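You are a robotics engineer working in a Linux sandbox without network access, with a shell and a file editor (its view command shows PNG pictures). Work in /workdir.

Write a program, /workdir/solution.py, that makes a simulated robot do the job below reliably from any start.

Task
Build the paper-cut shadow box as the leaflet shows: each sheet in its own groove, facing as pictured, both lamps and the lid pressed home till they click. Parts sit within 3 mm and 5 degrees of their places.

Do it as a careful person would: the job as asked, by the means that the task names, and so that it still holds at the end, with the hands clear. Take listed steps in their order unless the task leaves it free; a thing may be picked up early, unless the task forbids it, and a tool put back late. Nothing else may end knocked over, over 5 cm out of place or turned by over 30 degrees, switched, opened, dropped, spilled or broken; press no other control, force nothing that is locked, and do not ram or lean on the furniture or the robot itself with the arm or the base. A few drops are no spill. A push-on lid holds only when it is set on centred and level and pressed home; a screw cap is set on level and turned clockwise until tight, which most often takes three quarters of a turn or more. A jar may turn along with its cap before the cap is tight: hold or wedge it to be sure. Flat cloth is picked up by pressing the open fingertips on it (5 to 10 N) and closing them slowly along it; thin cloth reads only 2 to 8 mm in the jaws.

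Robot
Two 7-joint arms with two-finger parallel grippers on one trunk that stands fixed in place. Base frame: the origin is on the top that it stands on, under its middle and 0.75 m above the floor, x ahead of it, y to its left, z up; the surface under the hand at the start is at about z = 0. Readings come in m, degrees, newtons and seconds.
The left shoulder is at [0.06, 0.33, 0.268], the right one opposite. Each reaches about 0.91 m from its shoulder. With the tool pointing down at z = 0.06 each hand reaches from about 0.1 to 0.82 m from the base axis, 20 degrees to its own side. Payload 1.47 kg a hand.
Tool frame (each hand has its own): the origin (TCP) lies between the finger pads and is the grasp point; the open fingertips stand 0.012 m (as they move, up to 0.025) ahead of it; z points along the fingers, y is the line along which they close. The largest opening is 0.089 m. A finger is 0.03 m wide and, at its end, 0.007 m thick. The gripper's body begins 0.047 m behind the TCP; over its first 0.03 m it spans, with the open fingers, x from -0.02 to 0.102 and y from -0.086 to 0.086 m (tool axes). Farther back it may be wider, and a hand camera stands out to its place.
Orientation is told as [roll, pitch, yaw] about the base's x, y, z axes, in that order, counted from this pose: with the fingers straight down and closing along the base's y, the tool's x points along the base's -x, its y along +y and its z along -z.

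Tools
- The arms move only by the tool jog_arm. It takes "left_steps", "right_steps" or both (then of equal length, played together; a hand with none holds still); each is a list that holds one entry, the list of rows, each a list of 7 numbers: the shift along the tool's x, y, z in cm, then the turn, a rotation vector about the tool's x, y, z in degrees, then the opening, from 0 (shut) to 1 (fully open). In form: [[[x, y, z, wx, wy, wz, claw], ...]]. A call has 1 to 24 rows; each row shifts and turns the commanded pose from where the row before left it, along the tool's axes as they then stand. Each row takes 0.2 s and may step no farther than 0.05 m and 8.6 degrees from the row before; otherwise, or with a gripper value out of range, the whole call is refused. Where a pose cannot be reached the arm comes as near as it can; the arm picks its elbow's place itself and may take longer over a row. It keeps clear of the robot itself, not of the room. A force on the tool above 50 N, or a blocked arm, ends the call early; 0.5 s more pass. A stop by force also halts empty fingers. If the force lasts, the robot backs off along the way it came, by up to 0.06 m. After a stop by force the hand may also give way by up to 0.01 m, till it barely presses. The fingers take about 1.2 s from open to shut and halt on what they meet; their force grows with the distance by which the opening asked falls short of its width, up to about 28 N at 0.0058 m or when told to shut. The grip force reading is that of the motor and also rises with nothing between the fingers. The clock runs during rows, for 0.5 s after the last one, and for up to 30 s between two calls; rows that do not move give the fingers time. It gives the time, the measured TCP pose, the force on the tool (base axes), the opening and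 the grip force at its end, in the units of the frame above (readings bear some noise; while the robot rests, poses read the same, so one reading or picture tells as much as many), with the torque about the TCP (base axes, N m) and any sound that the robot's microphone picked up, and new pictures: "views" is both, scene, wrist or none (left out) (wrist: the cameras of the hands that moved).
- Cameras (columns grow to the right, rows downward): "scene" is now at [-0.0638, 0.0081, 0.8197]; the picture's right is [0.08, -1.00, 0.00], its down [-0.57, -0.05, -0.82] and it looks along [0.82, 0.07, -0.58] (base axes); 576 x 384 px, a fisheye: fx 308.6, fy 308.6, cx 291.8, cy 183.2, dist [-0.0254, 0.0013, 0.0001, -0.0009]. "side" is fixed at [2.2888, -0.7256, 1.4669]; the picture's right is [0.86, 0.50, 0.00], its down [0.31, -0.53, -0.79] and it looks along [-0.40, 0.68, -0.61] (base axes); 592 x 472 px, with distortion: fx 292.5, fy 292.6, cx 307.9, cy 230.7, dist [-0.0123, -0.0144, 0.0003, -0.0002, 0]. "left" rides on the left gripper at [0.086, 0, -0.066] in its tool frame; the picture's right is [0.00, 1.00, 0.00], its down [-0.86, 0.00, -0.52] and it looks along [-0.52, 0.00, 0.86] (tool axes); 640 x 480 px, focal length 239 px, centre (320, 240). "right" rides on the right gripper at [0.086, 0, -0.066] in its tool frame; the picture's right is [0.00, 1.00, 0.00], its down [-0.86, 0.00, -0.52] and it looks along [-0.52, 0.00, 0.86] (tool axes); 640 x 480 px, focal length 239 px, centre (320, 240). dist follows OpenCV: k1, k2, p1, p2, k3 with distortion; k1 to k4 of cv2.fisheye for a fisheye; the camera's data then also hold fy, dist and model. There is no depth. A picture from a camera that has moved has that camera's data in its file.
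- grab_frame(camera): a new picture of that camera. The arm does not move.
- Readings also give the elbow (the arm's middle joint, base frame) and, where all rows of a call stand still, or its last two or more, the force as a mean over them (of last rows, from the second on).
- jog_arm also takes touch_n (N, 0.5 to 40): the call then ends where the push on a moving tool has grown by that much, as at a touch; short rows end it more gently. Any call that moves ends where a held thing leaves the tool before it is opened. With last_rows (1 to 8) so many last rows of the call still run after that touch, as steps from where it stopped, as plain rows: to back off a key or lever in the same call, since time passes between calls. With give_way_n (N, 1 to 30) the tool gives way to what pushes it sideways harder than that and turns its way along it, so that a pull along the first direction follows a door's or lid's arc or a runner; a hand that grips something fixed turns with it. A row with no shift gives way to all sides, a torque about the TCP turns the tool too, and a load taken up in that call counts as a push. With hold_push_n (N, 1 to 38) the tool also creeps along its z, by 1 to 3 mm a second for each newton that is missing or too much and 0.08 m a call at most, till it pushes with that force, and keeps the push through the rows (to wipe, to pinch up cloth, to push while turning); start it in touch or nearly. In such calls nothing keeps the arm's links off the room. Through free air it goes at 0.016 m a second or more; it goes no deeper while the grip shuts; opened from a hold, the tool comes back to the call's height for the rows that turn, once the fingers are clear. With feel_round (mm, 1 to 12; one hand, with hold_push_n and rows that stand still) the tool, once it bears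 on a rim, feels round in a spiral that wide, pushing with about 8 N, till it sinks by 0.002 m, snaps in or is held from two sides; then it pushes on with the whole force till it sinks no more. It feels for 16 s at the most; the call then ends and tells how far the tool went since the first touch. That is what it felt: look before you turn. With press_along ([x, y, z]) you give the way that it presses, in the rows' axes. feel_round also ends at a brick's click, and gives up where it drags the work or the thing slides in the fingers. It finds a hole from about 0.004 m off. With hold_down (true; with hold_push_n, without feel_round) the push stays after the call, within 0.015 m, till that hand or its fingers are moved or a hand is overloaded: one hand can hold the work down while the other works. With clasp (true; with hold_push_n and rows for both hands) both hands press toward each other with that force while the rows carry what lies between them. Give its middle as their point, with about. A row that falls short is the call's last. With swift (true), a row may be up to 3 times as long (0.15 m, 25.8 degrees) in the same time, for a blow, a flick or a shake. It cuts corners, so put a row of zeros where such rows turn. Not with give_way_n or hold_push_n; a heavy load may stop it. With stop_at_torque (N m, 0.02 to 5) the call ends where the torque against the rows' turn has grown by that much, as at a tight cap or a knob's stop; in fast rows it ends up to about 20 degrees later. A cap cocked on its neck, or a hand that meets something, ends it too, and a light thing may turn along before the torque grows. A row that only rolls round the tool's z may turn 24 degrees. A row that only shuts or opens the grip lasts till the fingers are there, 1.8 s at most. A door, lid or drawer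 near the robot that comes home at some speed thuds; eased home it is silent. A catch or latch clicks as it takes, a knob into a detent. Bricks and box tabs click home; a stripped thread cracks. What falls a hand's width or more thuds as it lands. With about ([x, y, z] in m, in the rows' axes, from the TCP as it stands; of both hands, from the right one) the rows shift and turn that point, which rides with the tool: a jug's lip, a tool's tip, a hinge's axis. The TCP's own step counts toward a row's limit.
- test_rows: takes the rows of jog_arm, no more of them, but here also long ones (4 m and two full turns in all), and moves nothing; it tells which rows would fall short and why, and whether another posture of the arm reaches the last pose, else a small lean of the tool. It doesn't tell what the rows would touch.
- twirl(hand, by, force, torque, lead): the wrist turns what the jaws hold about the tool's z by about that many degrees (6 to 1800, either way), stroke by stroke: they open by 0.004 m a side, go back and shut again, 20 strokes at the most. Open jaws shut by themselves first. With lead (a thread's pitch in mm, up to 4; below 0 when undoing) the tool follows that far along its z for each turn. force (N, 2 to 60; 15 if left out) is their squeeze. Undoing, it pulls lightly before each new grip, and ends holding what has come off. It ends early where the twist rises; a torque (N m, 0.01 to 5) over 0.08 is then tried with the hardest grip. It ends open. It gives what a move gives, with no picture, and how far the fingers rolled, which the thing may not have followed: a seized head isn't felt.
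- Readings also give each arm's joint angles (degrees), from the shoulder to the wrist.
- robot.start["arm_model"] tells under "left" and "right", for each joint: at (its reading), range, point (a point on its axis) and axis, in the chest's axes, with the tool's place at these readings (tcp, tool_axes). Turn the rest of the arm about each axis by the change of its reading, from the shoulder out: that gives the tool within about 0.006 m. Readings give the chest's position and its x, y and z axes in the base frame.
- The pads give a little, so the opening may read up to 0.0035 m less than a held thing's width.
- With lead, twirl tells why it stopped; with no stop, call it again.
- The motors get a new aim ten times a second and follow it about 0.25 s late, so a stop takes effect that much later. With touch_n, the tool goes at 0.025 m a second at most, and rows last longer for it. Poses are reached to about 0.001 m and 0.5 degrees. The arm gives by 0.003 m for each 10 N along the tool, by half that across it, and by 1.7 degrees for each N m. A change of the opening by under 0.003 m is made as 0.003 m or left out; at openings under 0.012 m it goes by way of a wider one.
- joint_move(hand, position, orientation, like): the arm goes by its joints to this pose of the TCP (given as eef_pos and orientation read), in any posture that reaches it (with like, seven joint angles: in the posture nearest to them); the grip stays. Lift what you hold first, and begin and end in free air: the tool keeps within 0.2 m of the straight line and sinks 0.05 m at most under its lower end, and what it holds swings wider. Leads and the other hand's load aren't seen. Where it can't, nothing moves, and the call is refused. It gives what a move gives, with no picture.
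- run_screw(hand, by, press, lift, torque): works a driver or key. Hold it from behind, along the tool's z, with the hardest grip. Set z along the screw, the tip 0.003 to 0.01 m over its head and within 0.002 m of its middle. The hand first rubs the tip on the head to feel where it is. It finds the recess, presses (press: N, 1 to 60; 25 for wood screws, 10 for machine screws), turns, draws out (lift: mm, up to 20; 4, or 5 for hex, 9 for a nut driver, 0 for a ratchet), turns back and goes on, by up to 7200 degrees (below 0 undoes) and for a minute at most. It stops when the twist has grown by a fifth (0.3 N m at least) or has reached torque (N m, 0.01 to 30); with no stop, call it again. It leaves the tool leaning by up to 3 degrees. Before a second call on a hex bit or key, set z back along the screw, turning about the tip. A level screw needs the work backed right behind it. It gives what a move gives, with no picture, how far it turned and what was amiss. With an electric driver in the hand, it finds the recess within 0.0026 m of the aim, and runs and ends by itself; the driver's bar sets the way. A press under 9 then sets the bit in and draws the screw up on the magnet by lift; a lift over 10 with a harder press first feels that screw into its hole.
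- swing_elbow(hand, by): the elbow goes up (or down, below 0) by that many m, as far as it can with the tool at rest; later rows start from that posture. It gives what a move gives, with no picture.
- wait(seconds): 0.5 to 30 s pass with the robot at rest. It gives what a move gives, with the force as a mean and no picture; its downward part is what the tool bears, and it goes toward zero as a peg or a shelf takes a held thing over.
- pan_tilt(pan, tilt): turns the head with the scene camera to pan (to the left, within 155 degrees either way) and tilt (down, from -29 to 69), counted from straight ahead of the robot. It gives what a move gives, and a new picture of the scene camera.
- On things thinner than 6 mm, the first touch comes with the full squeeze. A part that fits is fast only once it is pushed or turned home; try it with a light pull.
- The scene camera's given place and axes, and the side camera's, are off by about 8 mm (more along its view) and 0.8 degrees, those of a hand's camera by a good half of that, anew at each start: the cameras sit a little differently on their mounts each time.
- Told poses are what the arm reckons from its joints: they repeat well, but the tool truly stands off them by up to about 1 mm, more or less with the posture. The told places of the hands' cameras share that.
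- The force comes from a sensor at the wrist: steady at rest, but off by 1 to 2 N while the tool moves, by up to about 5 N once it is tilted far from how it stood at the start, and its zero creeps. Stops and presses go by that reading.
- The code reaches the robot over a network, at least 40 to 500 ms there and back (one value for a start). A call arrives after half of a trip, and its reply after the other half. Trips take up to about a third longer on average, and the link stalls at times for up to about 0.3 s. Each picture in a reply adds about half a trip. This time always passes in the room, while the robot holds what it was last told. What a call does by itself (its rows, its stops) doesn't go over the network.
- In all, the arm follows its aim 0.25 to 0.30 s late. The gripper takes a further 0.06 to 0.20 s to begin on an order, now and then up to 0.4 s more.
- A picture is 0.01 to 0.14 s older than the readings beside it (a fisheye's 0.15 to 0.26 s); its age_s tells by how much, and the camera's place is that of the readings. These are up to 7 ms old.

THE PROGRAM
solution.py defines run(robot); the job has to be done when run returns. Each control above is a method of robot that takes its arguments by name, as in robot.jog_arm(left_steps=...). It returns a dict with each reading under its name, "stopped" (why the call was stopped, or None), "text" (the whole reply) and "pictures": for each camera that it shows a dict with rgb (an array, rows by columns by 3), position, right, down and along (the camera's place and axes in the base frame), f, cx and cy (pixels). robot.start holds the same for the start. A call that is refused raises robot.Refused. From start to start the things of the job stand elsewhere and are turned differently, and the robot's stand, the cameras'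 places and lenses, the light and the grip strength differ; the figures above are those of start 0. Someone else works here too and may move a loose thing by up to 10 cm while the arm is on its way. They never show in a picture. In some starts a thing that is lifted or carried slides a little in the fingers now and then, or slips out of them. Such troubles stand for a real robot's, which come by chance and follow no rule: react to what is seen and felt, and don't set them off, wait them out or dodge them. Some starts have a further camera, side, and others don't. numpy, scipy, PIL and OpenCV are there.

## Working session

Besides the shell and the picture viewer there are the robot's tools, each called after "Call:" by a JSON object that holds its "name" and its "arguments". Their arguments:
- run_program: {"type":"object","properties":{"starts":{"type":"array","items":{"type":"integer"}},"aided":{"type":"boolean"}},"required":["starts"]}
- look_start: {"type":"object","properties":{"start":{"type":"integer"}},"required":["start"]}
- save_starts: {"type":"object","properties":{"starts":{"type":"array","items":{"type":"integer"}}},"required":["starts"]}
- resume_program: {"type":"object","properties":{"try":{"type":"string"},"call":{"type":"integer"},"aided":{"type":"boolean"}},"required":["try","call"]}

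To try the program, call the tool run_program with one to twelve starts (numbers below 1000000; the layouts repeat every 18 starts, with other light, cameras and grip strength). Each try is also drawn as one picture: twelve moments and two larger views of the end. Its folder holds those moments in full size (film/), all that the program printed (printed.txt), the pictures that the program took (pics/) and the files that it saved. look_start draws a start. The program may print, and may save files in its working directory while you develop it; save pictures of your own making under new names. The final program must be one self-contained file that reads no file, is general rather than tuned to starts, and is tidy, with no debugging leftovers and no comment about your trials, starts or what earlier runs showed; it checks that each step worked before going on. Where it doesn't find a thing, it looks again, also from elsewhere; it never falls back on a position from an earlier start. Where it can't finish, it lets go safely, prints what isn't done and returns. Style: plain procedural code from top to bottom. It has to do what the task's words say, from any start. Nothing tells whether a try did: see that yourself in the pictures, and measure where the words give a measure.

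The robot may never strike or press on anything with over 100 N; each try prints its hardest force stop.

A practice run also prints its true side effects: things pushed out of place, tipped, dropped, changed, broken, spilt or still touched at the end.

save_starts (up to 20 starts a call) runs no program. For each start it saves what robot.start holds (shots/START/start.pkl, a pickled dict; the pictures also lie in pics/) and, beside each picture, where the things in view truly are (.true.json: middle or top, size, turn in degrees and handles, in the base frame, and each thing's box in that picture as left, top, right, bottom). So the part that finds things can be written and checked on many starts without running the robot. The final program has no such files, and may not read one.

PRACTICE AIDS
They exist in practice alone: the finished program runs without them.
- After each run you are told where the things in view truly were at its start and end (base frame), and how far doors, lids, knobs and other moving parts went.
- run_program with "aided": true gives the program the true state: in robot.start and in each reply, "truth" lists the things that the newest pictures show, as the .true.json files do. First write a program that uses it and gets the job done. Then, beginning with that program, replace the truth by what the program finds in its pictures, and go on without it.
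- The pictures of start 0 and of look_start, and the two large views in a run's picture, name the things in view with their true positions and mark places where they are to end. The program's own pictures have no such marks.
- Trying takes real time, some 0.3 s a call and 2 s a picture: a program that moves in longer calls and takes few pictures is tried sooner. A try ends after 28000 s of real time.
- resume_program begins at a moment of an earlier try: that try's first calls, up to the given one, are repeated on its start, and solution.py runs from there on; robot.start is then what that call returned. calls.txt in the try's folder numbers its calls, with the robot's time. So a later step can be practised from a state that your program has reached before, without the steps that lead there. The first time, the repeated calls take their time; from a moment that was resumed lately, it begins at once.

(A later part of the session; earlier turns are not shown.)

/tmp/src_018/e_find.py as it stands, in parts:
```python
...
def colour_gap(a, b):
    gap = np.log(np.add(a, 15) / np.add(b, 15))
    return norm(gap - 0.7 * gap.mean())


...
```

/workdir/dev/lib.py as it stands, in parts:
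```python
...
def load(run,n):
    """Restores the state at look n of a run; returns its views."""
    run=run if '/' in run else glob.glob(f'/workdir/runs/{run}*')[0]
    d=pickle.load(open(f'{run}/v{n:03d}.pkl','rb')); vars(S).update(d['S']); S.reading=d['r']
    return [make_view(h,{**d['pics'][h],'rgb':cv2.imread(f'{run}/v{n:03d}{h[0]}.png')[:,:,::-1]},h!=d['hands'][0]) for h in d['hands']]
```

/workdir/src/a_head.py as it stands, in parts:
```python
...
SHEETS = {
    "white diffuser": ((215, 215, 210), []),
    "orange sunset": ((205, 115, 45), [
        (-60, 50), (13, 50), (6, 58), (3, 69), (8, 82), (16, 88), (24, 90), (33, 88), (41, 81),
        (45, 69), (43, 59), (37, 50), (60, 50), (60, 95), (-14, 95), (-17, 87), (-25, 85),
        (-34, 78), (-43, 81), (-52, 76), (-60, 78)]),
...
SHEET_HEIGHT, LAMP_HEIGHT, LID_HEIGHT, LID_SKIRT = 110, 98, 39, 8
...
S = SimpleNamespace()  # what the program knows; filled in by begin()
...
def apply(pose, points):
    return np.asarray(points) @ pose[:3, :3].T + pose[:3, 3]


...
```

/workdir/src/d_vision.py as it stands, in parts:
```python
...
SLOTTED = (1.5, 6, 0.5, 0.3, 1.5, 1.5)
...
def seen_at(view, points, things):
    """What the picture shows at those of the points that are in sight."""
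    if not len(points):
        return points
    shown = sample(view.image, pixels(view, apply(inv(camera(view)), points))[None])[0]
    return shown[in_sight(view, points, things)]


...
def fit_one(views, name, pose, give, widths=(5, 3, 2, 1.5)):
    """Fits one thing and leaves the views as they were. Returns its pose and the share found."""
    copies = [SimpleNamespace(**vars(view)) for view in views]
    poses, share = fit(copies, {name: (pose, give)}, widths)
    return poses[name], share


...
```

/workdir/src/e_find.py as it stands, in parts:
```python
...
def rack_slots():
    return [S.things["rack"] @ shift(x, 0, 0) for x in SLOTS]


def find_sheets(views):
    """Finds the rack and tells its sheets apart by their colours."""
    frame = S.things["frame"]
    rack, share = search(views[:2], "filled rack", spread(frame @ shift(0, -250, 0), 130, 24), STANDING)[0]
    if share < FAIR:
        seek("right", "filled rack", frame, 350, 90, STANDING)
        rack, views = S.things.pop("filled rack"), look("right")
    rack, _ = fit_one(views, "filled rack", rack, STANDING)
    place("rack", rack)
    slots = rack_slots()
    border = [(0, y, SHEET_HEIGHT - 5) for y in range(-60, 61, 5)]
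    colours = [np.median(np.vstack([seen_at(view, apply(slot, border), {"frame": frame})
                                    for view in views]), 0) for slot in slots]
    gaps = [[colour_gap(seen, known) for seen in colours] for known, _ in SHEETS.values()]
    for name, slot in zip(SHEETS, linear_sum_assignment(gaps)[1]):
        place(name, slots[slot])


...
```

```bash
cd /workdir/dev; cat > t17.py <<'E'
from lib import *
D={}
for run in [d[14:] for d in sorted(glob.glob('/workdir/runs/0[12][0-9]*'))]:
    fs=glob.glob(f'/workdir/runs/{run}/v*.pkl')
    if len(fs)<16 or run<'018': continue
    ns=[n for n in range(6,20) if os.path.exists(f'/workdir/runs/{run}/v{n:03d}r.png') and not os.path.exists(f'/workdir/runs/{run}/v{n:03d}l.png')][:6]
    if len(ns)<6: continue
    try:
        load(run,ns[-1]+2); st={k:getattr(S,k) for k in ('things','mount')}
        views=[load(run,n)[0] for n in ns[::-1]]; vars(S).update(st)
    except Exception as e: print(run,e); continue
    if 'rack' not in S.things: continue
    border=[(0,y,SHEET_HEIGHT-5) for y in range(-60,61,5)]
    D[int(run.split('start')[1])]=(run,ns,np.array([np.median(np.vstack([seen_at(v,apply(slot,border),{'frame':S.things['frame']}) for v in views]),0) for slot in rack_slots()])[[0,3,5,1,6,2,4]])
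pickle.dump(D,open('/tmp/cols.pkl','wb'))
C=np.array([d[2] for d in D.values()]); print(len(C))
for i,n in enumerate(SHEETS): print(n,SHEETS[n][0],np.median(C[:,i],0).round(),C[:,i].min(0).round(),C[:,i].max(0).round())
L=np.log(C+15); print('R-G orange',(L[:,1,0]-L[:,1,1]).round(2)); print('R-G gold',(L[:,6,0]-L[:,6,1]).round(2))
E
python t17.py
```

```text
29
white diffuser (215, 215, 210) [188. 189. 182.] [149. 146. 139.] [241. 249. 248.]
orange sunset (205, 115, 45) [221. 158.  93.] [171. 119.  67.] [249. 216. 134.]
purple mountain (110, 80, 135) [126.  97. 142.] [ 99.  75. 106.] [172. 144. 205.]
green hill (75, 130, 70) [ 86. 131.  80.] [ 66. 100.  59.] [110. 181. 117.]
blue boat (45, 85, 140) [ 43.  68. 115.] [30. 53. 85.] [ 67.  93. 157.]
black fir (40, 40, 42) [62. 59. 57.] [47. 43. 39.] [81. 82. 83.]
gold pane (185, 145, 45) [209. 178. 100.] [157. 130.  71.] [252. 243. 145.]
R-G orange [0.3  0.31 0.28 0.32 0.34 0.29 0.3  0.26 0.3  0.33 0.32 0.27 0.27 0.31 0.29 0.35 0.33 0.3  0.33 0.3  0.31 0.13 0.28 0.3  0.31 0.35 0.33 0.36 0.33]
R-G gold [0.14 0.14 0.13 0.17 0.18 0.15 0.14 0.1  0.13 0.17 0.16 0.1  0.1  0.16 0.13 0.18 0.16 0.13 0.16 0.17 0.15 0.03 0.11 0.12 0.15 0.18 0.18 0.16 0.13]
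```

```bash
cd /workdir; sed -i 's/gaps = \[\[colour_gap(seen, known) for seen/gaps = [[colour_gap(seen, known) ** 2 for seen/' src/e_find.py; cd dev; python - <<'E'
from lib import *
D=pickle.load(open('/tmp/cols.pkl','rb')); out=[]
for s,(run,ns,cols) in D.items():
    g=np.array([[colour_gap(seen,k)**2 for seen in cols] for k,_ in SHEETS.values()]); a=linear_sum_assignment(g)[1]
    m=sorted((round(g[i,j]+g[j,i]-g[i,i]-g[j,j],3),i,j) for i in range(7) for j in range(i))
    # the colour error (in log units) that it would take to swap the closest pair
    K=[k for k,_ in SHEETS.values()]
    r=min((round((g[i,j]+g[j,i]-g[i,i]-g[j,j])/2/colour_gap(K[i],K[j]),2),i,j) for i in range(7) for j in range(i))
    out.append((s,(a==range(7)).all(),r))
print(sorted(out,key=lambda o:o[2])[:6],all(o[1] for o in out))
E
```

```text
[(21, np.True_, (np.float64(0.07), 6, 1)), (17, np.True_, (np.float64(0.09), 6, 1)), (1, np.True_, (np.float64(0.1), 6, 1)), (12, np.True_, (np.float64(0.1), 6, 1)), (16, np.True_, (np.float64(0.1), 6, 1)), (14, np.True_, (np.float64(0.1), 6, 1))] True
```

```bash
cd /workdir/dev; python - <<'E'
from lib import *
D=pickle.load(open('/tmp/cols.pkl','rb'))
for s,(run,ns,cols) in list(D.items())[::3]+[(21,D[21])]:
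    load(run,ns[-1]+2); st={k:getattr(S,k) for k in ('things','mount')}
    views=[load(run,n)[0] for n in ns[::-1]]; vars(S).update(st)
    T=dict(S.things); slots=[T[n] for n in SHEETS]; t=time.time()
    M=np.zeros((7,7))
    for i,n in enumerate(SHEETS):
        for j,m in enumerate(SHEETS):
            S.things={**T,n:T[m],m:T[n]}
            M[i,j]=fit_one(views,n,T[m],SLOTTED,(2,1.5))[1]
    a=linear_sum_assignment(-M)[1]
    print(s,a,M.diagonal().round(2),sorted((round(M[i,i]+M[j,j]-M[i,j]-M[j,i],2),i,j) for i in range(7) for j in range(i))[:3],round(M[1,1]+M[6,6]-M[1,6]-M[6,1],2),round(time.time()-t,1))
E
```

```text
1 [0 1 2 3 4 5 6] [0.83 0.73 0.8  0.85 0.83 0.8  0.77] [(np.float64(0.08), 4, 3), (np.float64(0.13), 6, 5), (np.float64(0.15), 3, 1)] 0.24 0.8
15 [0 1 2 3 4 5 6] [0.85 0.72 0.82 0.85 0.85 0.82 0.76] [(np.float64(0.1), 4, 3), (np.float64(0.13), 6, 5), (np.float64(0.14), 3, 1)] 0.23 0.8
25 [0 1 2 3 4 5 6] [0.86 0.67 0.7  0.83 0.81 0.78 0.67] [(np.float64(0.08), 4, 3), (np.float64(0.08), 6, 2), (np.float64(0.08), 6, 4)] 0.13 0.8
14 [0 1 2 3 4 5 6] [0.78 0.72 0.73 0.83 0.83 0.77 0.75] [(np.float64(0.08), 4, 3), (np.float64(0.12), 6, 5), (np.float64(0.14), 4, 2)] 0.28 0.8
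35 [0 1 2 3 4 5 6] [0.87 0.78 0.84 0.87 0.88 0.82 0.71] [(np.float64(0.1), 6, 5), (np.float64(0.11), 4, 3), (np.float64(0.16), 5, 3)] 0.2 0.8
10 [0 1 2 3 4 5 6] [0.76 0.63 0.76 0.77 0.81 0.78 0.68] [(np.float64(0.05), 4, 3), (np.float64(0.08), 6, 4), (np.float64(0.12), 3, 1)] 0.21 0.8
8 [0 1 2 3 4 5 6] [0.84 0.72 0.86 0.87 0.86 0.82 0.74] [(np.float64(0.09), 4, 3), (np.float64(0.12), 3, 1), (np.float64(0.12), 6, 5)] 0.15 0.8
21 [0 1 2 3 4 5 6] [0.85 0.71 0.81 0.87 0.86 0.83 0.73] [(np.float64(0.09), 6, 5), (np.float64(0.1), 4, 3), (np.float64(0.14), 3, 1)] 0.15 0.8
28 [0 1 2 3 4 5 6] [0.82 0.74 0.84 0.87 0.88 0.83 0.75] [(np.float64(0.12), 4, 3), (np.float64(0.14), 3, 1), (np.float64(0.15), 6, 5)] 0.24 0.8
23 [0 1 2 3 4 5 6] [0.85 0.66 0.66 0.82 0.8  0.76 0.66] [(np.float64(0.06), 6, 4), (np.float64(0.08), 2, 1), (np.float64(0.08), 4, 3)] 0.18 0.8
21 [0 1 2 3 4 5 6] [0.85 0.71 0.81 0.87 0.86 0.83 0.73] [(np.float64(0.09), 6, 5), (np.float64(0.1), 4, 3), (np.float64(0.14), 3, 1)] 0.15 0.8
```

```bash
cd /workdir; ls; wc -l src/*.py; cat src/a_head.py src/b_models.py
```

```text
dev
pics
runs
shots
solution.py
src
start0
view
  130 src/a_head.py
  185 src/b_models.py
  196 src/c_motion.py
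  282 src/d_vision.py
  234 src/e_find.py
   68 src/f0_plan.py
  364 src/f_job.py
 1459 total
"""Builds the paper-cut shadow box: two lamps, seven sheets, then the lid.

Each thing is a small edge model that is fitted to the pictures of the hand cameras. The left
hand sets the lamps and the lid, the right hand the sheets, and the idle hand's camera watches.
Lengths are in mm, angles in degrees, and poses are 4 x 4 matrices in the base frame.
"""
from types import SimpleNamespace

import cv2
import numpy as np
from numpy.linalg import inv, norm
from scipy.optimize import linear_sum_assignment
from scipy.spatial.transform import Rotation

# The leaflet's sheets, from the lamps to the front: colour, and the window's outline as seen
# from the front (to the right of the middle, and above the lower edge).
SHEETS = {
    "white diffuser": ((215, 215, 210), []),
    "orange sunset": ((205, 115, 45), [
        (-60, 50), (13, 50), (6, 58), (3, 69), (8, 82), (16, 88), (24, 90), (33, 88), (41, 81),
        (45, 69), (43, 59), (37, 50), (60, 50), (60, 95), (-14, 95), (-17, 87), (-25, 85),
        (-34, 78), (-43, 81), (-52, 76), (-60, 78)]),
    "purple mountain": ((110, 80, 135), [
        (-60, 64), (-39, 76), (-14, 55), (10, 66), (25, 54), (50, 71), (60, 65), (60, 95),
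        (-60, 95)]),
    "green hill": ((75, 130, 70), [
        (-60, 38), (-35, 46), (-15, 48), (5, 46), (35, 36), (50, 32), (60, 32), (60, 95),
        (-60, 95)]),
    "blue boat": ((45, 85, 140), [
        (-60, 26), (0, 25), (-3, 33), (14, 33), (14, 63), (33, 35), (33, 27), (60, 25), (60, 95),
        (-60, 95)]),
    "black fir": ((40, 40, 42), [
        (-60, 20), (-47, 75), (-33, 20), (-24, 52), (-17, 20), (-17, 12), (30, 16), (60, 14),
        (60, 95), (-60, 95)]),
    "gold pane": ((185, 145, 45), [(-62, 10), (62, 10), (62, 100), (-62, 100)]),
}
SYMMETRIC = ("white diffuser", "gold pane")
LAMPS = ("first lamp", "second lamp")
HANDS = ("left", "right")
OTHER = {"left": "right", "right": "left"}

# The frame's axes: x to its open front, y across it, z up from its foot.
FRAME_TOP, FRAME_FLOOR = 124, 12
GROOVES = [-20 + 13 * i for i in range(7)]
SOCKETS = [(-44, -36), (-44, 36)]
SOCKET_TOP = 24
SLOTS = [45 * i for i in range(-3, 4)]
RAIL_TOP, BOARD = 30, 12
SHEET_HEIGHT, LAMP_HEIGHT, LID_HEIGHT, LID_SKIRT = 110, 98, 39, 8
CORNERS = [(-72, 0), (72, 0), (72, SHEET_HEIGHT), (-72, SHEET_HEIGHT)]

FULL_OPENING = 88.7
FINGERTIP = 25  # how far the shut fingers stand ahead of the TCP
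CAMERA = (86.3, 0, -66.5)
HIGH = 330  # with the TCP this high, the fingers are clear of all that stands on the table

S = SimpleNamespace()  # what the program knows; filled in by begin()


class Trouble(Exception):
    """A step did not work."""


class Blocked(Exception):
    """An arm cannot go where it should."""


class Lost(Trouble):
    """A thing is not where it was."""

    def __init__(self, name):
        super().__init__(f"the {name} is not where it was")
        self.name = name


# ---------------------------------------------------------------- poses

def shift(*xyz):
    pose = np.eye(4)
    pose[:3, 3] = np.ravel(xyz)
    return pose


def turn(*rotation_vector):
    pose = np.eye(4)
    pose[:3, :3] = Rotation.from_rotvec(np.radians(np.ravel(rotation_vector))).as_matrix()
    return pose


def turned_to(axes):
    return turn(Rotation.from_matrix(np.transpose(axes)).as_rotvec(degrees=True))


def twist(six):
    return shift(six[:3]) @ turn(six[3:])


def untwist(pose):
    return np.r_[pose[:3, 3], Rotation.from_matrix(pose[:3, :3]).as_rotvec(degrees=True)]


def apply(pose, points):
    return np.asarray(points) @ pose[:3, :3].T + pose[:3, 3]


def heading(pose):
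    return np.degrees(np.arctan2(pose[1, 0], pose[0, 0]))


def slant(pose):
    return np.degrees(np.arccos(np.clip(pose[2, 2], -1, 1)))


def level(pose):
    return shift(pose[:3, 3]) @ turn(0, 0, heading(pose))


def raised(pose, by):
    return shift(0, 0, by) @ pose


def wrap(angle, period=360):
    return (angle + period / 2) % period - period / 2


def tool(yaw, lean=0):
    """A downward tool, turned by yaw, with its tip swung toward its camera's side by lean."""
    return turn(0, 0, yaw) @ turn(0, 180 + lean, 0)


# ---------------------------------------------------------------- models

def line(a, b, fine=False, step=5):
    """Edge samples, one a row: point, tangent, and whether it is a fine detail."""
    a, b = np.array(a, float), np.array(b, float)
    count = max(2, round(norm(b - a) / step))
    points = a + np.outer((np.arange(count) + 0.5) / count, b - a)
    return np.c_[points, np.tile((b - a) / norm(b - a), (count, 1)), np.full(count, fine)]


def ring(x, y, z, radius, fine=False):
    angle = np.linspace(0, 2 * np.pi, 32, endpoint=False)
    c, s, zero = np.cos(angle), np.sin(angle), np.zeros(32)
    return np.c_[x + radius * c, y + radius * s, z + zero, -s, c, zero, zero + fine]


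def box(xs, ys, zs):
    return np.sort([xs, ys, zs]).T


def model(edges=(), boxes=(), rods=(), arcs=(), rim=None):
    """rods (radius, from, to) and arcs (radius, z, near side?) lie round the z axis."""
    return SimpleNamespace(edges=np.vstack([np.zeros((0, 7)), *edges]), rods=rods, arcs=arcs,
                           boxes=np.array(boxes, float), rim=rim)


def frame_model():
    top, floor = FRAME_TOP, FRAME_FLOOR
    edges = [line((x, -73, z), (x, 73, z))
             for x, z in ((-70, top), (-64, top), (-64, floor), (70, floor), (-70, 0), (70, 0))]
    boxes = [box((-70, -64), (-73, 73), (0, top)), box((-70, 70), (-85, 85), (0, floor))]
    ribs = zip([-30] + [x + 1.75 for x in GROOVES], [x - 1.75 for x in GROOVES] + [70])
    for back, front in ribs:
        for s in (-1, 1):
            boxes.append(box((back, front), (68 * s, 73 * s), (0, top - 3)))
            edges.append(line((back + 2, 68 * s, top), (front - 2, 68 * s, top), True))
            for x, inward in ((back, 2), (front, -2)):
                edges.append(line((x + inward, 68 * s, top), (x + inward, 73 * s, top), True))
                edges.append(line((x, 68 * s, floor + 4), (x, 68 * s, top - 6), True, 14))
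    for s in (-1, 1):
        boxes.append(box((-70, 70), (73 * s, 85 * s), (0, top)))
        edges += [line((-70, y * s, z), (70, y * s, z)) for y, z in ((85, top), (73, top), (85, 0))]
        edges += [line((x, 73 * s, floor), (x, 73 * s, top), step=8) for x in (-70, -64)]
        for x in (-70, 70):
            edges.append(line((x, 73 * s, top), (x, 85 * s, top), step=3))
            edges.append(line((x, 85 * s, 0), (x, 85 * s, top), step=8))
    for x, y in SOCKETS:
        edges += [ring(x, y, SOCKET_TOP, 13.1, True), ring(x, y, SOCKET_TOP, 8.3, True)]
    return model(edges, boxes)


def rack_model(filled):
    edges, boxes = [], []
    for back, front in zip(SLOTS, SLOTS[1:]):
        for s in (-1, 1):
            boxes.append(box((back + 2, front - 2), (60 * s, 72 * s), (0, RAIL_TOP)))
            edges += [line((back + 4, y * s, z), (front - 4, y * s, z), step=8)
                      for y in (60, 72) for z in (0, RAIL_TOP)]
            edges += [line((x, 60 * s, RAIL_TOP), (x, 72 * s, RAIL_TOP))
                      for x in (back + 3.8, front - 3.8)]
    for x in SLOTS if filled else []:
        boxes.append(box((x - 1.3, x + 1.3), (-72, 72), (0, SHEET_HEIGHT)))
        for side in (x - 1.3, x + 1.3):
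            edges.append(line((side, -72, SHEET_HEIGHT), (side, 72, SHEET_HEIGHT), step=10))
        for y in (-72, 72):
            edges.append(line((x, y, RAIL_TOP), (x, y, SHEET_HEIGHT), step=12))
    return model(edges, boxes)


def sheet_model(window):
    """x is across the sheet, z up from its lower edge; the rim runs with the card on its left."""
    rim = []
    for corners in (CORNERS, window[::-1]):
        rim += [line((0, *a), (0, *b), step=4) for a, b in zip(corners, corners[1:] + corners[:1])]
    return model(boxes=[box((-1.3, 1.3), (-72, 72), (0, SHEET_HEIGHT))], rim=np.vstack(rim))


def sheet_points(name):
    """Points on a sheet's card, and points in its window."""
    points = np.array([(0, y, z) for y in np.linspace(-67, 67, 23) for z in np.linspace(5, 105, 18)])
    window = np.float32(SHEETS[name][1] or [(0, -50)])
    inside = np.array([cv2.pointPolygonTest(window, point[1:], True) for point in points])
    return points[inside < -2], points[inside > 2]


def lid_model():
    corners = [(-75.7, -90.8), (75.7, -90.8), (75.7, 90.8), (-75.7, 90.8)]
    edges = [line((*corners[i - 1], z), (*corners[i], z), z == 0) for i in range(4) for z in (0, 14)]
    boxes = [box((-75.7, 75.7), (-90.8, 90.8), (0, 14)), box((-7, 7), (-7, 7), (14, 36))]
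    return model(edges, boxes, rods=[(13, 20, 36)], arcs=[(12.4, 37.5, False)])


def lamp_model():
    return model(boxes=[box((-7.3, 7.3), (-7.3, 7.3), (15, 95))],
                 rods=[(11, 15, 49), (10.55, 53, 94)],
                 arcs=[(7.6, 0.9, True), (10.7, 50.5, True), (8.8, 97.6, False)])


def hand_boxes(opening):
    """The gripper in the tool's axes; the first box is its camera."""
    half = opening / 2
    tip = FINGERTIP - 13 * (opening / FULL_OPENING) ** 2.5
    boxes = [box((0, 102), (-22, 22), (-110, -58)), box((-22, 22), (-48, 48), (-80, -47)),
             box((-42, 42), (-48, 48), (-250, -72))]
    for s in (-1, 1):
        for depth, thick, near, far in ((15, 7, 0, 17), (16, 11, 17, 37), (18, 18, 37, 50)):
            boxes.append(box((-depth, depth), (s * half, s * (half + thick)), (tip - far, tip - near)))
        boxes.append(box((-19, 19), (s * half * 0.6, s * (36 + half * 0.8)), (-60, tip - 50)))
    return np.array(boxes)


MODELS = {"frame": frame_model(), "rack": rack_model(False), "filled rack": rack_model(True),
          "lid": lid_model(), **{name: lamp_model() for name in LAMPS},
          **{name: sheet_model(window) for name, (_, window) in SHEETS.items()}}

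# In the rack's axes: the room that the leaning leaflet may take, and the board on its table.
LEAFLET = [box((-600, x), (-80, 560), (-BOARD, z)) for x, z in ((-192, 90), (-252, 180), (-317, 270))]
GROUND = [box((-165, 165), (-110, 590), (-200, 0)), box((-900, 900), (-900, 1200), (-200, -BOARD))]

# Where each part belongs in the frame's axes, in the leaflet's order.
HOMES = {**{name: shift(*socket, FRAME_FLOOR) for name, socket in zip(LAMPS, SOCKETS)},
         **{name: shift(x, 0, FRAME_FLOOR) for name, x in zip(SHEETS, GROOVES)},
         "lid": shift(0, 0, FRAME_TOP - LID_SKIRT)}


def outline(name, eye):
    """The edge samples that a thing shows to an eye at that place of the thing's own axes."""
    shape = MODELS[name]
    parts = [shape.edges]
    away = max(norm(eye[:2]), 15)
    toward = eye[:2] / away
    for radius, low, high in shape.rods:
        for s in (-1, 1):
            k = radius / away
            x, y = radius * (k * toward + s * np.sqrt(1 - k * k) * toward[::-1] * (-1, 1))
            parts.append(line((x, y, low), (x, y, high), step=3))
    for radius, z, near in shape.arcs:
        arc = ring(0, 0, z, radius)
        facing = arc[:, :2] @ toward / radius
        parts.append(arc[facing > 0.35] if near else arc[facing < -0.1])
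    if shape.rim is not None and abs(eye[0]) < 0.08 * norm(eye - (0, 0, 55)):
        # seen edge-on, a sheet shows only the edge that is turned to the eye
        a, b = min(zip(CORNERS, CORNERS[1:] + CORNERS[:1]), key=lambda side: norm(np.mean(side, 0) - eye[1:]))
        parts += [line((x, *a), (x, *b), step=10) for x in (-1.3, 1.3)]
    elif shape.rim is not None:
        ray = eye - shape.rim[:, :3]
        # how many pixels wide the sheet's cut edge looks; below zero where it is turned away
        wide = 620 * (np.cross(shape.rim[:, 3:6], (1, 0, 0)) * ray).sum(1) / (ray * ray).sum(1)
        for x in (-1.3, 1.3):
            facing = (eye[0] - x) * x > 0
            shown = (wide < 0) | (wide > 2.5) if facing else wide > 0
            parts.append(shape.rim[shown] + (x, 0, 0, 0, 0, 0, 0))
    return np.vstack(parts)


def bodies_of(things, but=None):
    return [(pose, MODELS[name].boxes) for name, pose in things.items() if name != but]


def depth_in(points, bodies):
    """How deep each point lies in the bodies, each a pose with boxes; below zero if outside."""
    depth = np.full(points.shape[:-1], -np.inf)
    for pose, boxes in bodies:
        own = apply(inv(pose), points)
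        for low, high in boxes:
            depth = np.maximum(depth, np.minimum(own - low, high - own).min(-1))
    return depth


def hidden(eye, points, bodies):
    """Which points lie behind one of the bodies, each a pose with boxes."""
    blocked = np.zeros(len(points), bool)
    for pose, boxes in bodies:
        origin = apply(inv(pose), eye)
        pace = (1 / ((points - eye) @ pose[:3, :3] + 1e-9)).T.astype(np.float32)
        enter, leave = 0, 1
        for axis in range(3):
            low = np.outer(np.float32(boxes[:, 0, axis] + 0.4 - origin[axis]), pace[axis])
            high = np.outer(np.float32(boxes[:, 1, axis] - 0.4 - origin[axis]), pace[axis])
            enter = np.maximum(enter, np.minimum(low, high))
            leave = np.minimum(leave, np.maximum(low, high))
        blocked |= (enter < leave).any(0)
    return blocked
```

```bash
cd /workdir; cat src/e_find.py
```

```text
# ---------------------------------------------------------------- finding the things

MIDDLE = (570, 0, 70)  # of the table's part in front of the robot


def vantage(hand, target, yaw, lean, distance):
    """A pose from which the hand's camera has the target in plain view."""
    pose = (shift(target) @ tool(yaw, lean) @ turn(0, -15, 0) @ shift(0, 0, -distance)
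            @ turn(0, 15, 0) @ inv(shift(CAMERA)))
    return within_reach(hand, pose, np.array(target))


def place(name, pose):
    """Notes where a thing is; the parts in the frame go with it."""
    S.things[name] = pose
    if name == "frame":
        S.things.update({part: pose @ HOMES[part] for part in S.done})
    for hand, (held, _, width) in S.held.items():
        if held == name:
            S.held[hand] = name, inv(tcp(hand)) @ pose, width


def spot(views, name, give, batches=None):
    """Finds a thing where it was or, if it was moved, nearby."""
    pose, share = fit_one(views, name, S.things[name], give)
    if share < SURE:
        for near, better in search(views, name, batches or spread(S.things[name], 130, 24), give):
            if better > share + 0.07:
                pose, share = near, better
    if share < FAIR:
        raise Lost(name)
    place(name, pose)


def seek(hand, name, about, reach, spin, give):
    """Searches widely for a thing, from one place after another, and confirms it from a second."""
    target = (*about[:2, 3], 70)
    yaws = (0, 90, 180) if hand == "left" else (-90, -180, 0)
    candidate = None
    for distance, yaw in [(distance, yaw) for distance in (440, 360) for yaw in yaws]:
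        go_over(hand, vantage(hand, target, yaw, 0, distance))
        views = look(hand)
        pose, share = search(views, name, spread(about, reach, spin), give, 10)[0]
        if share > SURE or share > FAIR and candidate is not None and norm(
                (pose - candidate)[:3, 3]) < 15:
            return place(name, pose)
        candidate = pose if share > FAIR else candidate
    raise Trouble(f"the {name} is nowhere to be seen")


def calibrate(hand, attitudes):
    """Looks at the frame from several sides to find how the camera sits on the hand."""
    for _ in range(4):
        views, seen = [], []
        for yaw, lean in attitudes:
            go_over(hand, vantage(hand, apply(S.things["frame"], (0, 0, 70)), yaw, lean, 340))
            view, = look(hand)
            pose, share = search([view], "frame", spread(S.things["frame"], 130, 24), LYING)[0]
            if share > FAIR:
                place("frame", level(pose))
                views.append(view)
                seen.append(pose)
        if len(views) < 4:
            continue
        for view, pose in zip(views, seen):
            view.nudge = untwist(inv(camera(view)) @ S.things["frame"] @ inv(pose) @ camera(view))
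        mount = S.mount[hand]
        poses, share = fit(views, {"frame": (S.things["frame"], LYING)}, (3, 3, 3, 2, 2, 1.5, 1.5), True)
        if share > SURE and max(norm(view.nudge[:3]) for view in views) < 1:
            place("frame", poses["frame"])
            return views
        S.mount[hand] = mount
    raise Trouble("the pictures of the frame do not agree")


def rack_slots():
    return [S.things["rack"] @ shift(x, 0, 0) for x in SLOTS]


def find_sheets(views):
    """Finds the rack and tells its sheets apart by their colours."""
    frame = S.things["frame"]
    rack, share = search(views[:2], "filled rack", spread(frame @ shift(0, -250, 0), 130, 24), STANDING)[0]
    if share < FAIR:
        seek("right", "filled rack", frame, 350, 90, STANDING)
        rack, views = S.things.pop("filled rack"), look("right")
    rack, _ = fit_one(views, "filled rack", rack, STANDING)
    place("rack", rack)
    slots = rack_slots()
    border = [(0, y, SHEET_HEIGHT - 5) for y in range(-60, 61, 5)]
    colours = [np.median(np.vstack([seen_at(view, apply(slot, border), {"frame": frame})
                                    for view in views]), 0) for slot in slots]
    gaps = [[colour_gap(seen, known) ** 2 for seen in colours] for known, _ in SHEETS.values()]
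    for name, slot in zip(SHEETS, linear_sum_assignment(gaps)[1]):
        place(name, slots[slot])


def vacant(name, pose):
    """Whether a part would be clear of the other things there."""
    return depth_in(apply(pose, MODELS[name].boxes[-1].mean(0)), bodies_of(S.things, name)) < -8


def find_lamps(views):
    """Finds both lamps; the one that is easier to get is taken first."""
    about = S.things["rack"] @ shift(-90, 450, 0)
    found = search(views, LAMPS[0], spread(about, 150, 0, 4), STANDING, 16)
    for name in LAMPS:
        lamps = [pose for pose, share in found if share > FAIR and vacant(name, pose)]
        place(name, lamps[0] if lamps else about)
        if not lamps:
            find_again("left", name)
    lamps = sorted((S.things[name] for name in LAMPS), key=lambda lamp: (slant(lamp) > 45, lamp[1, 3]))
    S.things.update(zip(LAMPS, lamps))


def survey():
    for hand in HANDS:
        set_fingers(hand, FULL_OPENING)
    park("right")
    seek("left", "frame", shift(*MIDDLE[:2], 12), 250, 180, LYING)
    left = calibrate("left", ((0, -20), (45, 15), (120, 0), (180, 20), (270, 10)))
    go_over("left", vantage("left", apply(S.things["frame"], (-100, 200, 50)), 150, 10, 340))
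    left += look("left")
    park("left")
    right = calibrate("right", ((-10, -10), (-60, 35), (-120, 0), (-180, 15), (-90, 10)))
    go_over("right", vantage("right", apply(S.things["frame"], (0, -250, 50)), -90, 10, 340))
    find_sheets(look("right") + right[::-1])
    seek("left", "lid", S.things["frame"] @ shift(0, 250, 0), 250, 90, LYING)
    place("lid", fit_one(left, "lid", S.things["lid"], LYING)[0])
    find_lamps(left[-3:])


def look_round(hand, about):
    """Views of a place from four sides, with the other hand out of the way."""
    park(OTHER[hand])
    set_fingers(hand, FULL_OPENING)
    views = []
    for yaw in (0, 90, 180, 270):
        pose = shift(*about[:2], 300) @ tool(yaw if hand == "left" else -yaw) @ shift(80, 0, 0)
        go_over(hand, within_reach(hand, pose, np.array([*about[:2], 150])))
        views += look(hand)
    return views


def evidence(views, tints, name, pose):
    """How much the pictures speak for a sheet at that pose: by its edges, and by its colour."""
    card, window = (apply(pose, points) for points in sheet_points(name))
    by_edges = by_colour = 0
    if np.sum(depth_in(card, bodies_of(S.things) + [(S.things["rack"], LEAFLET)]) > 2) > 2:
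        return -np.inf, -np.inf
    for view, tint in zip(views, tints):
        edges = visible_edges(view, name, {**S.things, name: pose})
        if len(edges):
            error, weight, _, _ = edge_errors(view, pose, np.eye(4), edges, 1.5)
            by_edges += np.sum(((weight > 0) & (abs(error) < 1)) - 0.5)
        eye = (inv(pose) @ camera(view))[:3, 3]
        on_card, in_window = (seen_at(tint, points, S.things) / TINT for points in (card, window))
        by_colour += abs(eye[0]) / norm(eye) * (np.sum(on_card - 0.25) - np.sum(in_window) / 2)
    return by_edges, by_colour


def merit(views, tints, name, pose):
    by_edges, by_colour = evidence(views, tints, name, pose)
    return by_edges + min(by_colour, 2 * by_edges) if by_edges > 28 and by_colour > 1 else 0


def fallen_sheet(views, name, last):
    """Finds a sheet in any pose. A symmetric one is taken to have tipped the way that it went."""
    tints = [tinted(view, SHEETS[name][0]) for view in views]
    region = S.things["rack"], [box((-212, 268), (-320, 540), (-15, 260))]
    ways = [shift(0, 0, SHEET_HEIGHT / 2) @ turn(0, 0, a) @ turn(b, 0, 0) @ shift(0, 0, -SHEET_HEIGHT / 2)
            for a in (0, 180) for b in (0, 180)]
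    middles = rectangles(tints, loose_lines(tints, region), 144, SHEET_HEIGHT)
    loose = [middle @ shift(0, 0, -SHEET_HEIGHT / 2) @ way for middle in middles for way in ways]
    loose.sort(key=lambda pose: -evidence(views, tints, name, pose)[1])
    found = []
    for poses, give, weight in ((loose[:14], LOOSE, 1), (rack_slots(), SLOTTED, 1.1), (
            [S.things["frame"] @ HOMES[sheet] for sheet in SHEETS], IN_GROOVE, 1.3)):
        poses = [fit_one(views, name, pose, give)[0] for pose in poses]
        found += [(weight * merit(views, tints, name, pose), pose) for pose in poses]
    score, best = max(found, key=lambda entry: entry[0])
    if not score:
        return None
    went = (best @ shift(0, 0, SHEET_HEIGHT / 2) - last @ shift(0, 0, SHEET_HEIGHT / 2))[:3, 3]
    rolled = turn(np.clip(np.cross((0, 0, 1), went), -45, 45)) @ last
    return max((best @ way for way in ways), key=lambda pose: np.sum((pose * rolled)[:3, :3])
               if name in SYMMETRIC else merit(views, tints, name, pose))


def lamp_coloured(views, pose):
    """Whether the pictures show a cream top on a grey body at that pose."""
    warmth = []
    for heights in (range(36, 49, 2), range(56, 90, 4)):
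        colours = [(0, 0, 0)]
        for view in views:
            toward = (inv(pose) @ camera(view))[:2, 3]
            side = [(*(11 * toward / norm(toward)), z) for z in heights]
            colours += list(seen_at(view, apply(pose, side), S.things))
        red, _, blue = np.median(colours, 0) + 15
        warmth.append(np.log(red / blue))
    return warmth[1] - warmth[0] > 0.06


def fallen_part(views, name, about):
    """Finds a lamp or the lid near a place, in each way that it may have come to rest."""
    rests = ([(0, 0, 0), (FRAME_FLOOR, 0, 0), (2, 20, 180), (11, 90, 180), (11 - BOARD, 90, 180)]
             if name in LAMPS else [(z, 0, 90) for z in (0, FRAME_TOP - LID_SKIRT, FRAME_TOP)])
    found = []
    for z, tilt, spin in rests:
        batches = spread(shift(*about[:2], S.things["rack"][2, 3] + z), 150, spin)
        found += search(views, name, (batch @ turn(0, tilt, 0) for batch in batches), LYING, 10)
    for pose, share in sorted(found, key=lambda fitted: -fitted[1]):
        if vacant(name, pose) and (share > 0.45 and lamp_coloured(views, pose) if name in LAMPS else share > FAIR):
            return pose
    return None


def find_again(hand, name):
    """Looks for a thing that has slipped out of the fingers or was moved."""
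    last = S.things[name]
    if name == "frame":
        park(hand)
        return seek(OTHER[hand], name, last, 200, 45, STANDING)
    about = (last + S.stores.get(name, last))[:3, 3] / 2
    for target in (about, last[:3, 3], about - (0, 150, 0) if name in SHEETS else about + (0, 150, 0)):
        views = look_round(hand, target)
        del S.things[name]
        pose = fallen_sheet(views, name, last) if name in SHEETS else fallen_part(views, name, target)
        S.things[name] = last if pose is None else pose
        if pose is not None:
            return
    raise Lost(name)
```

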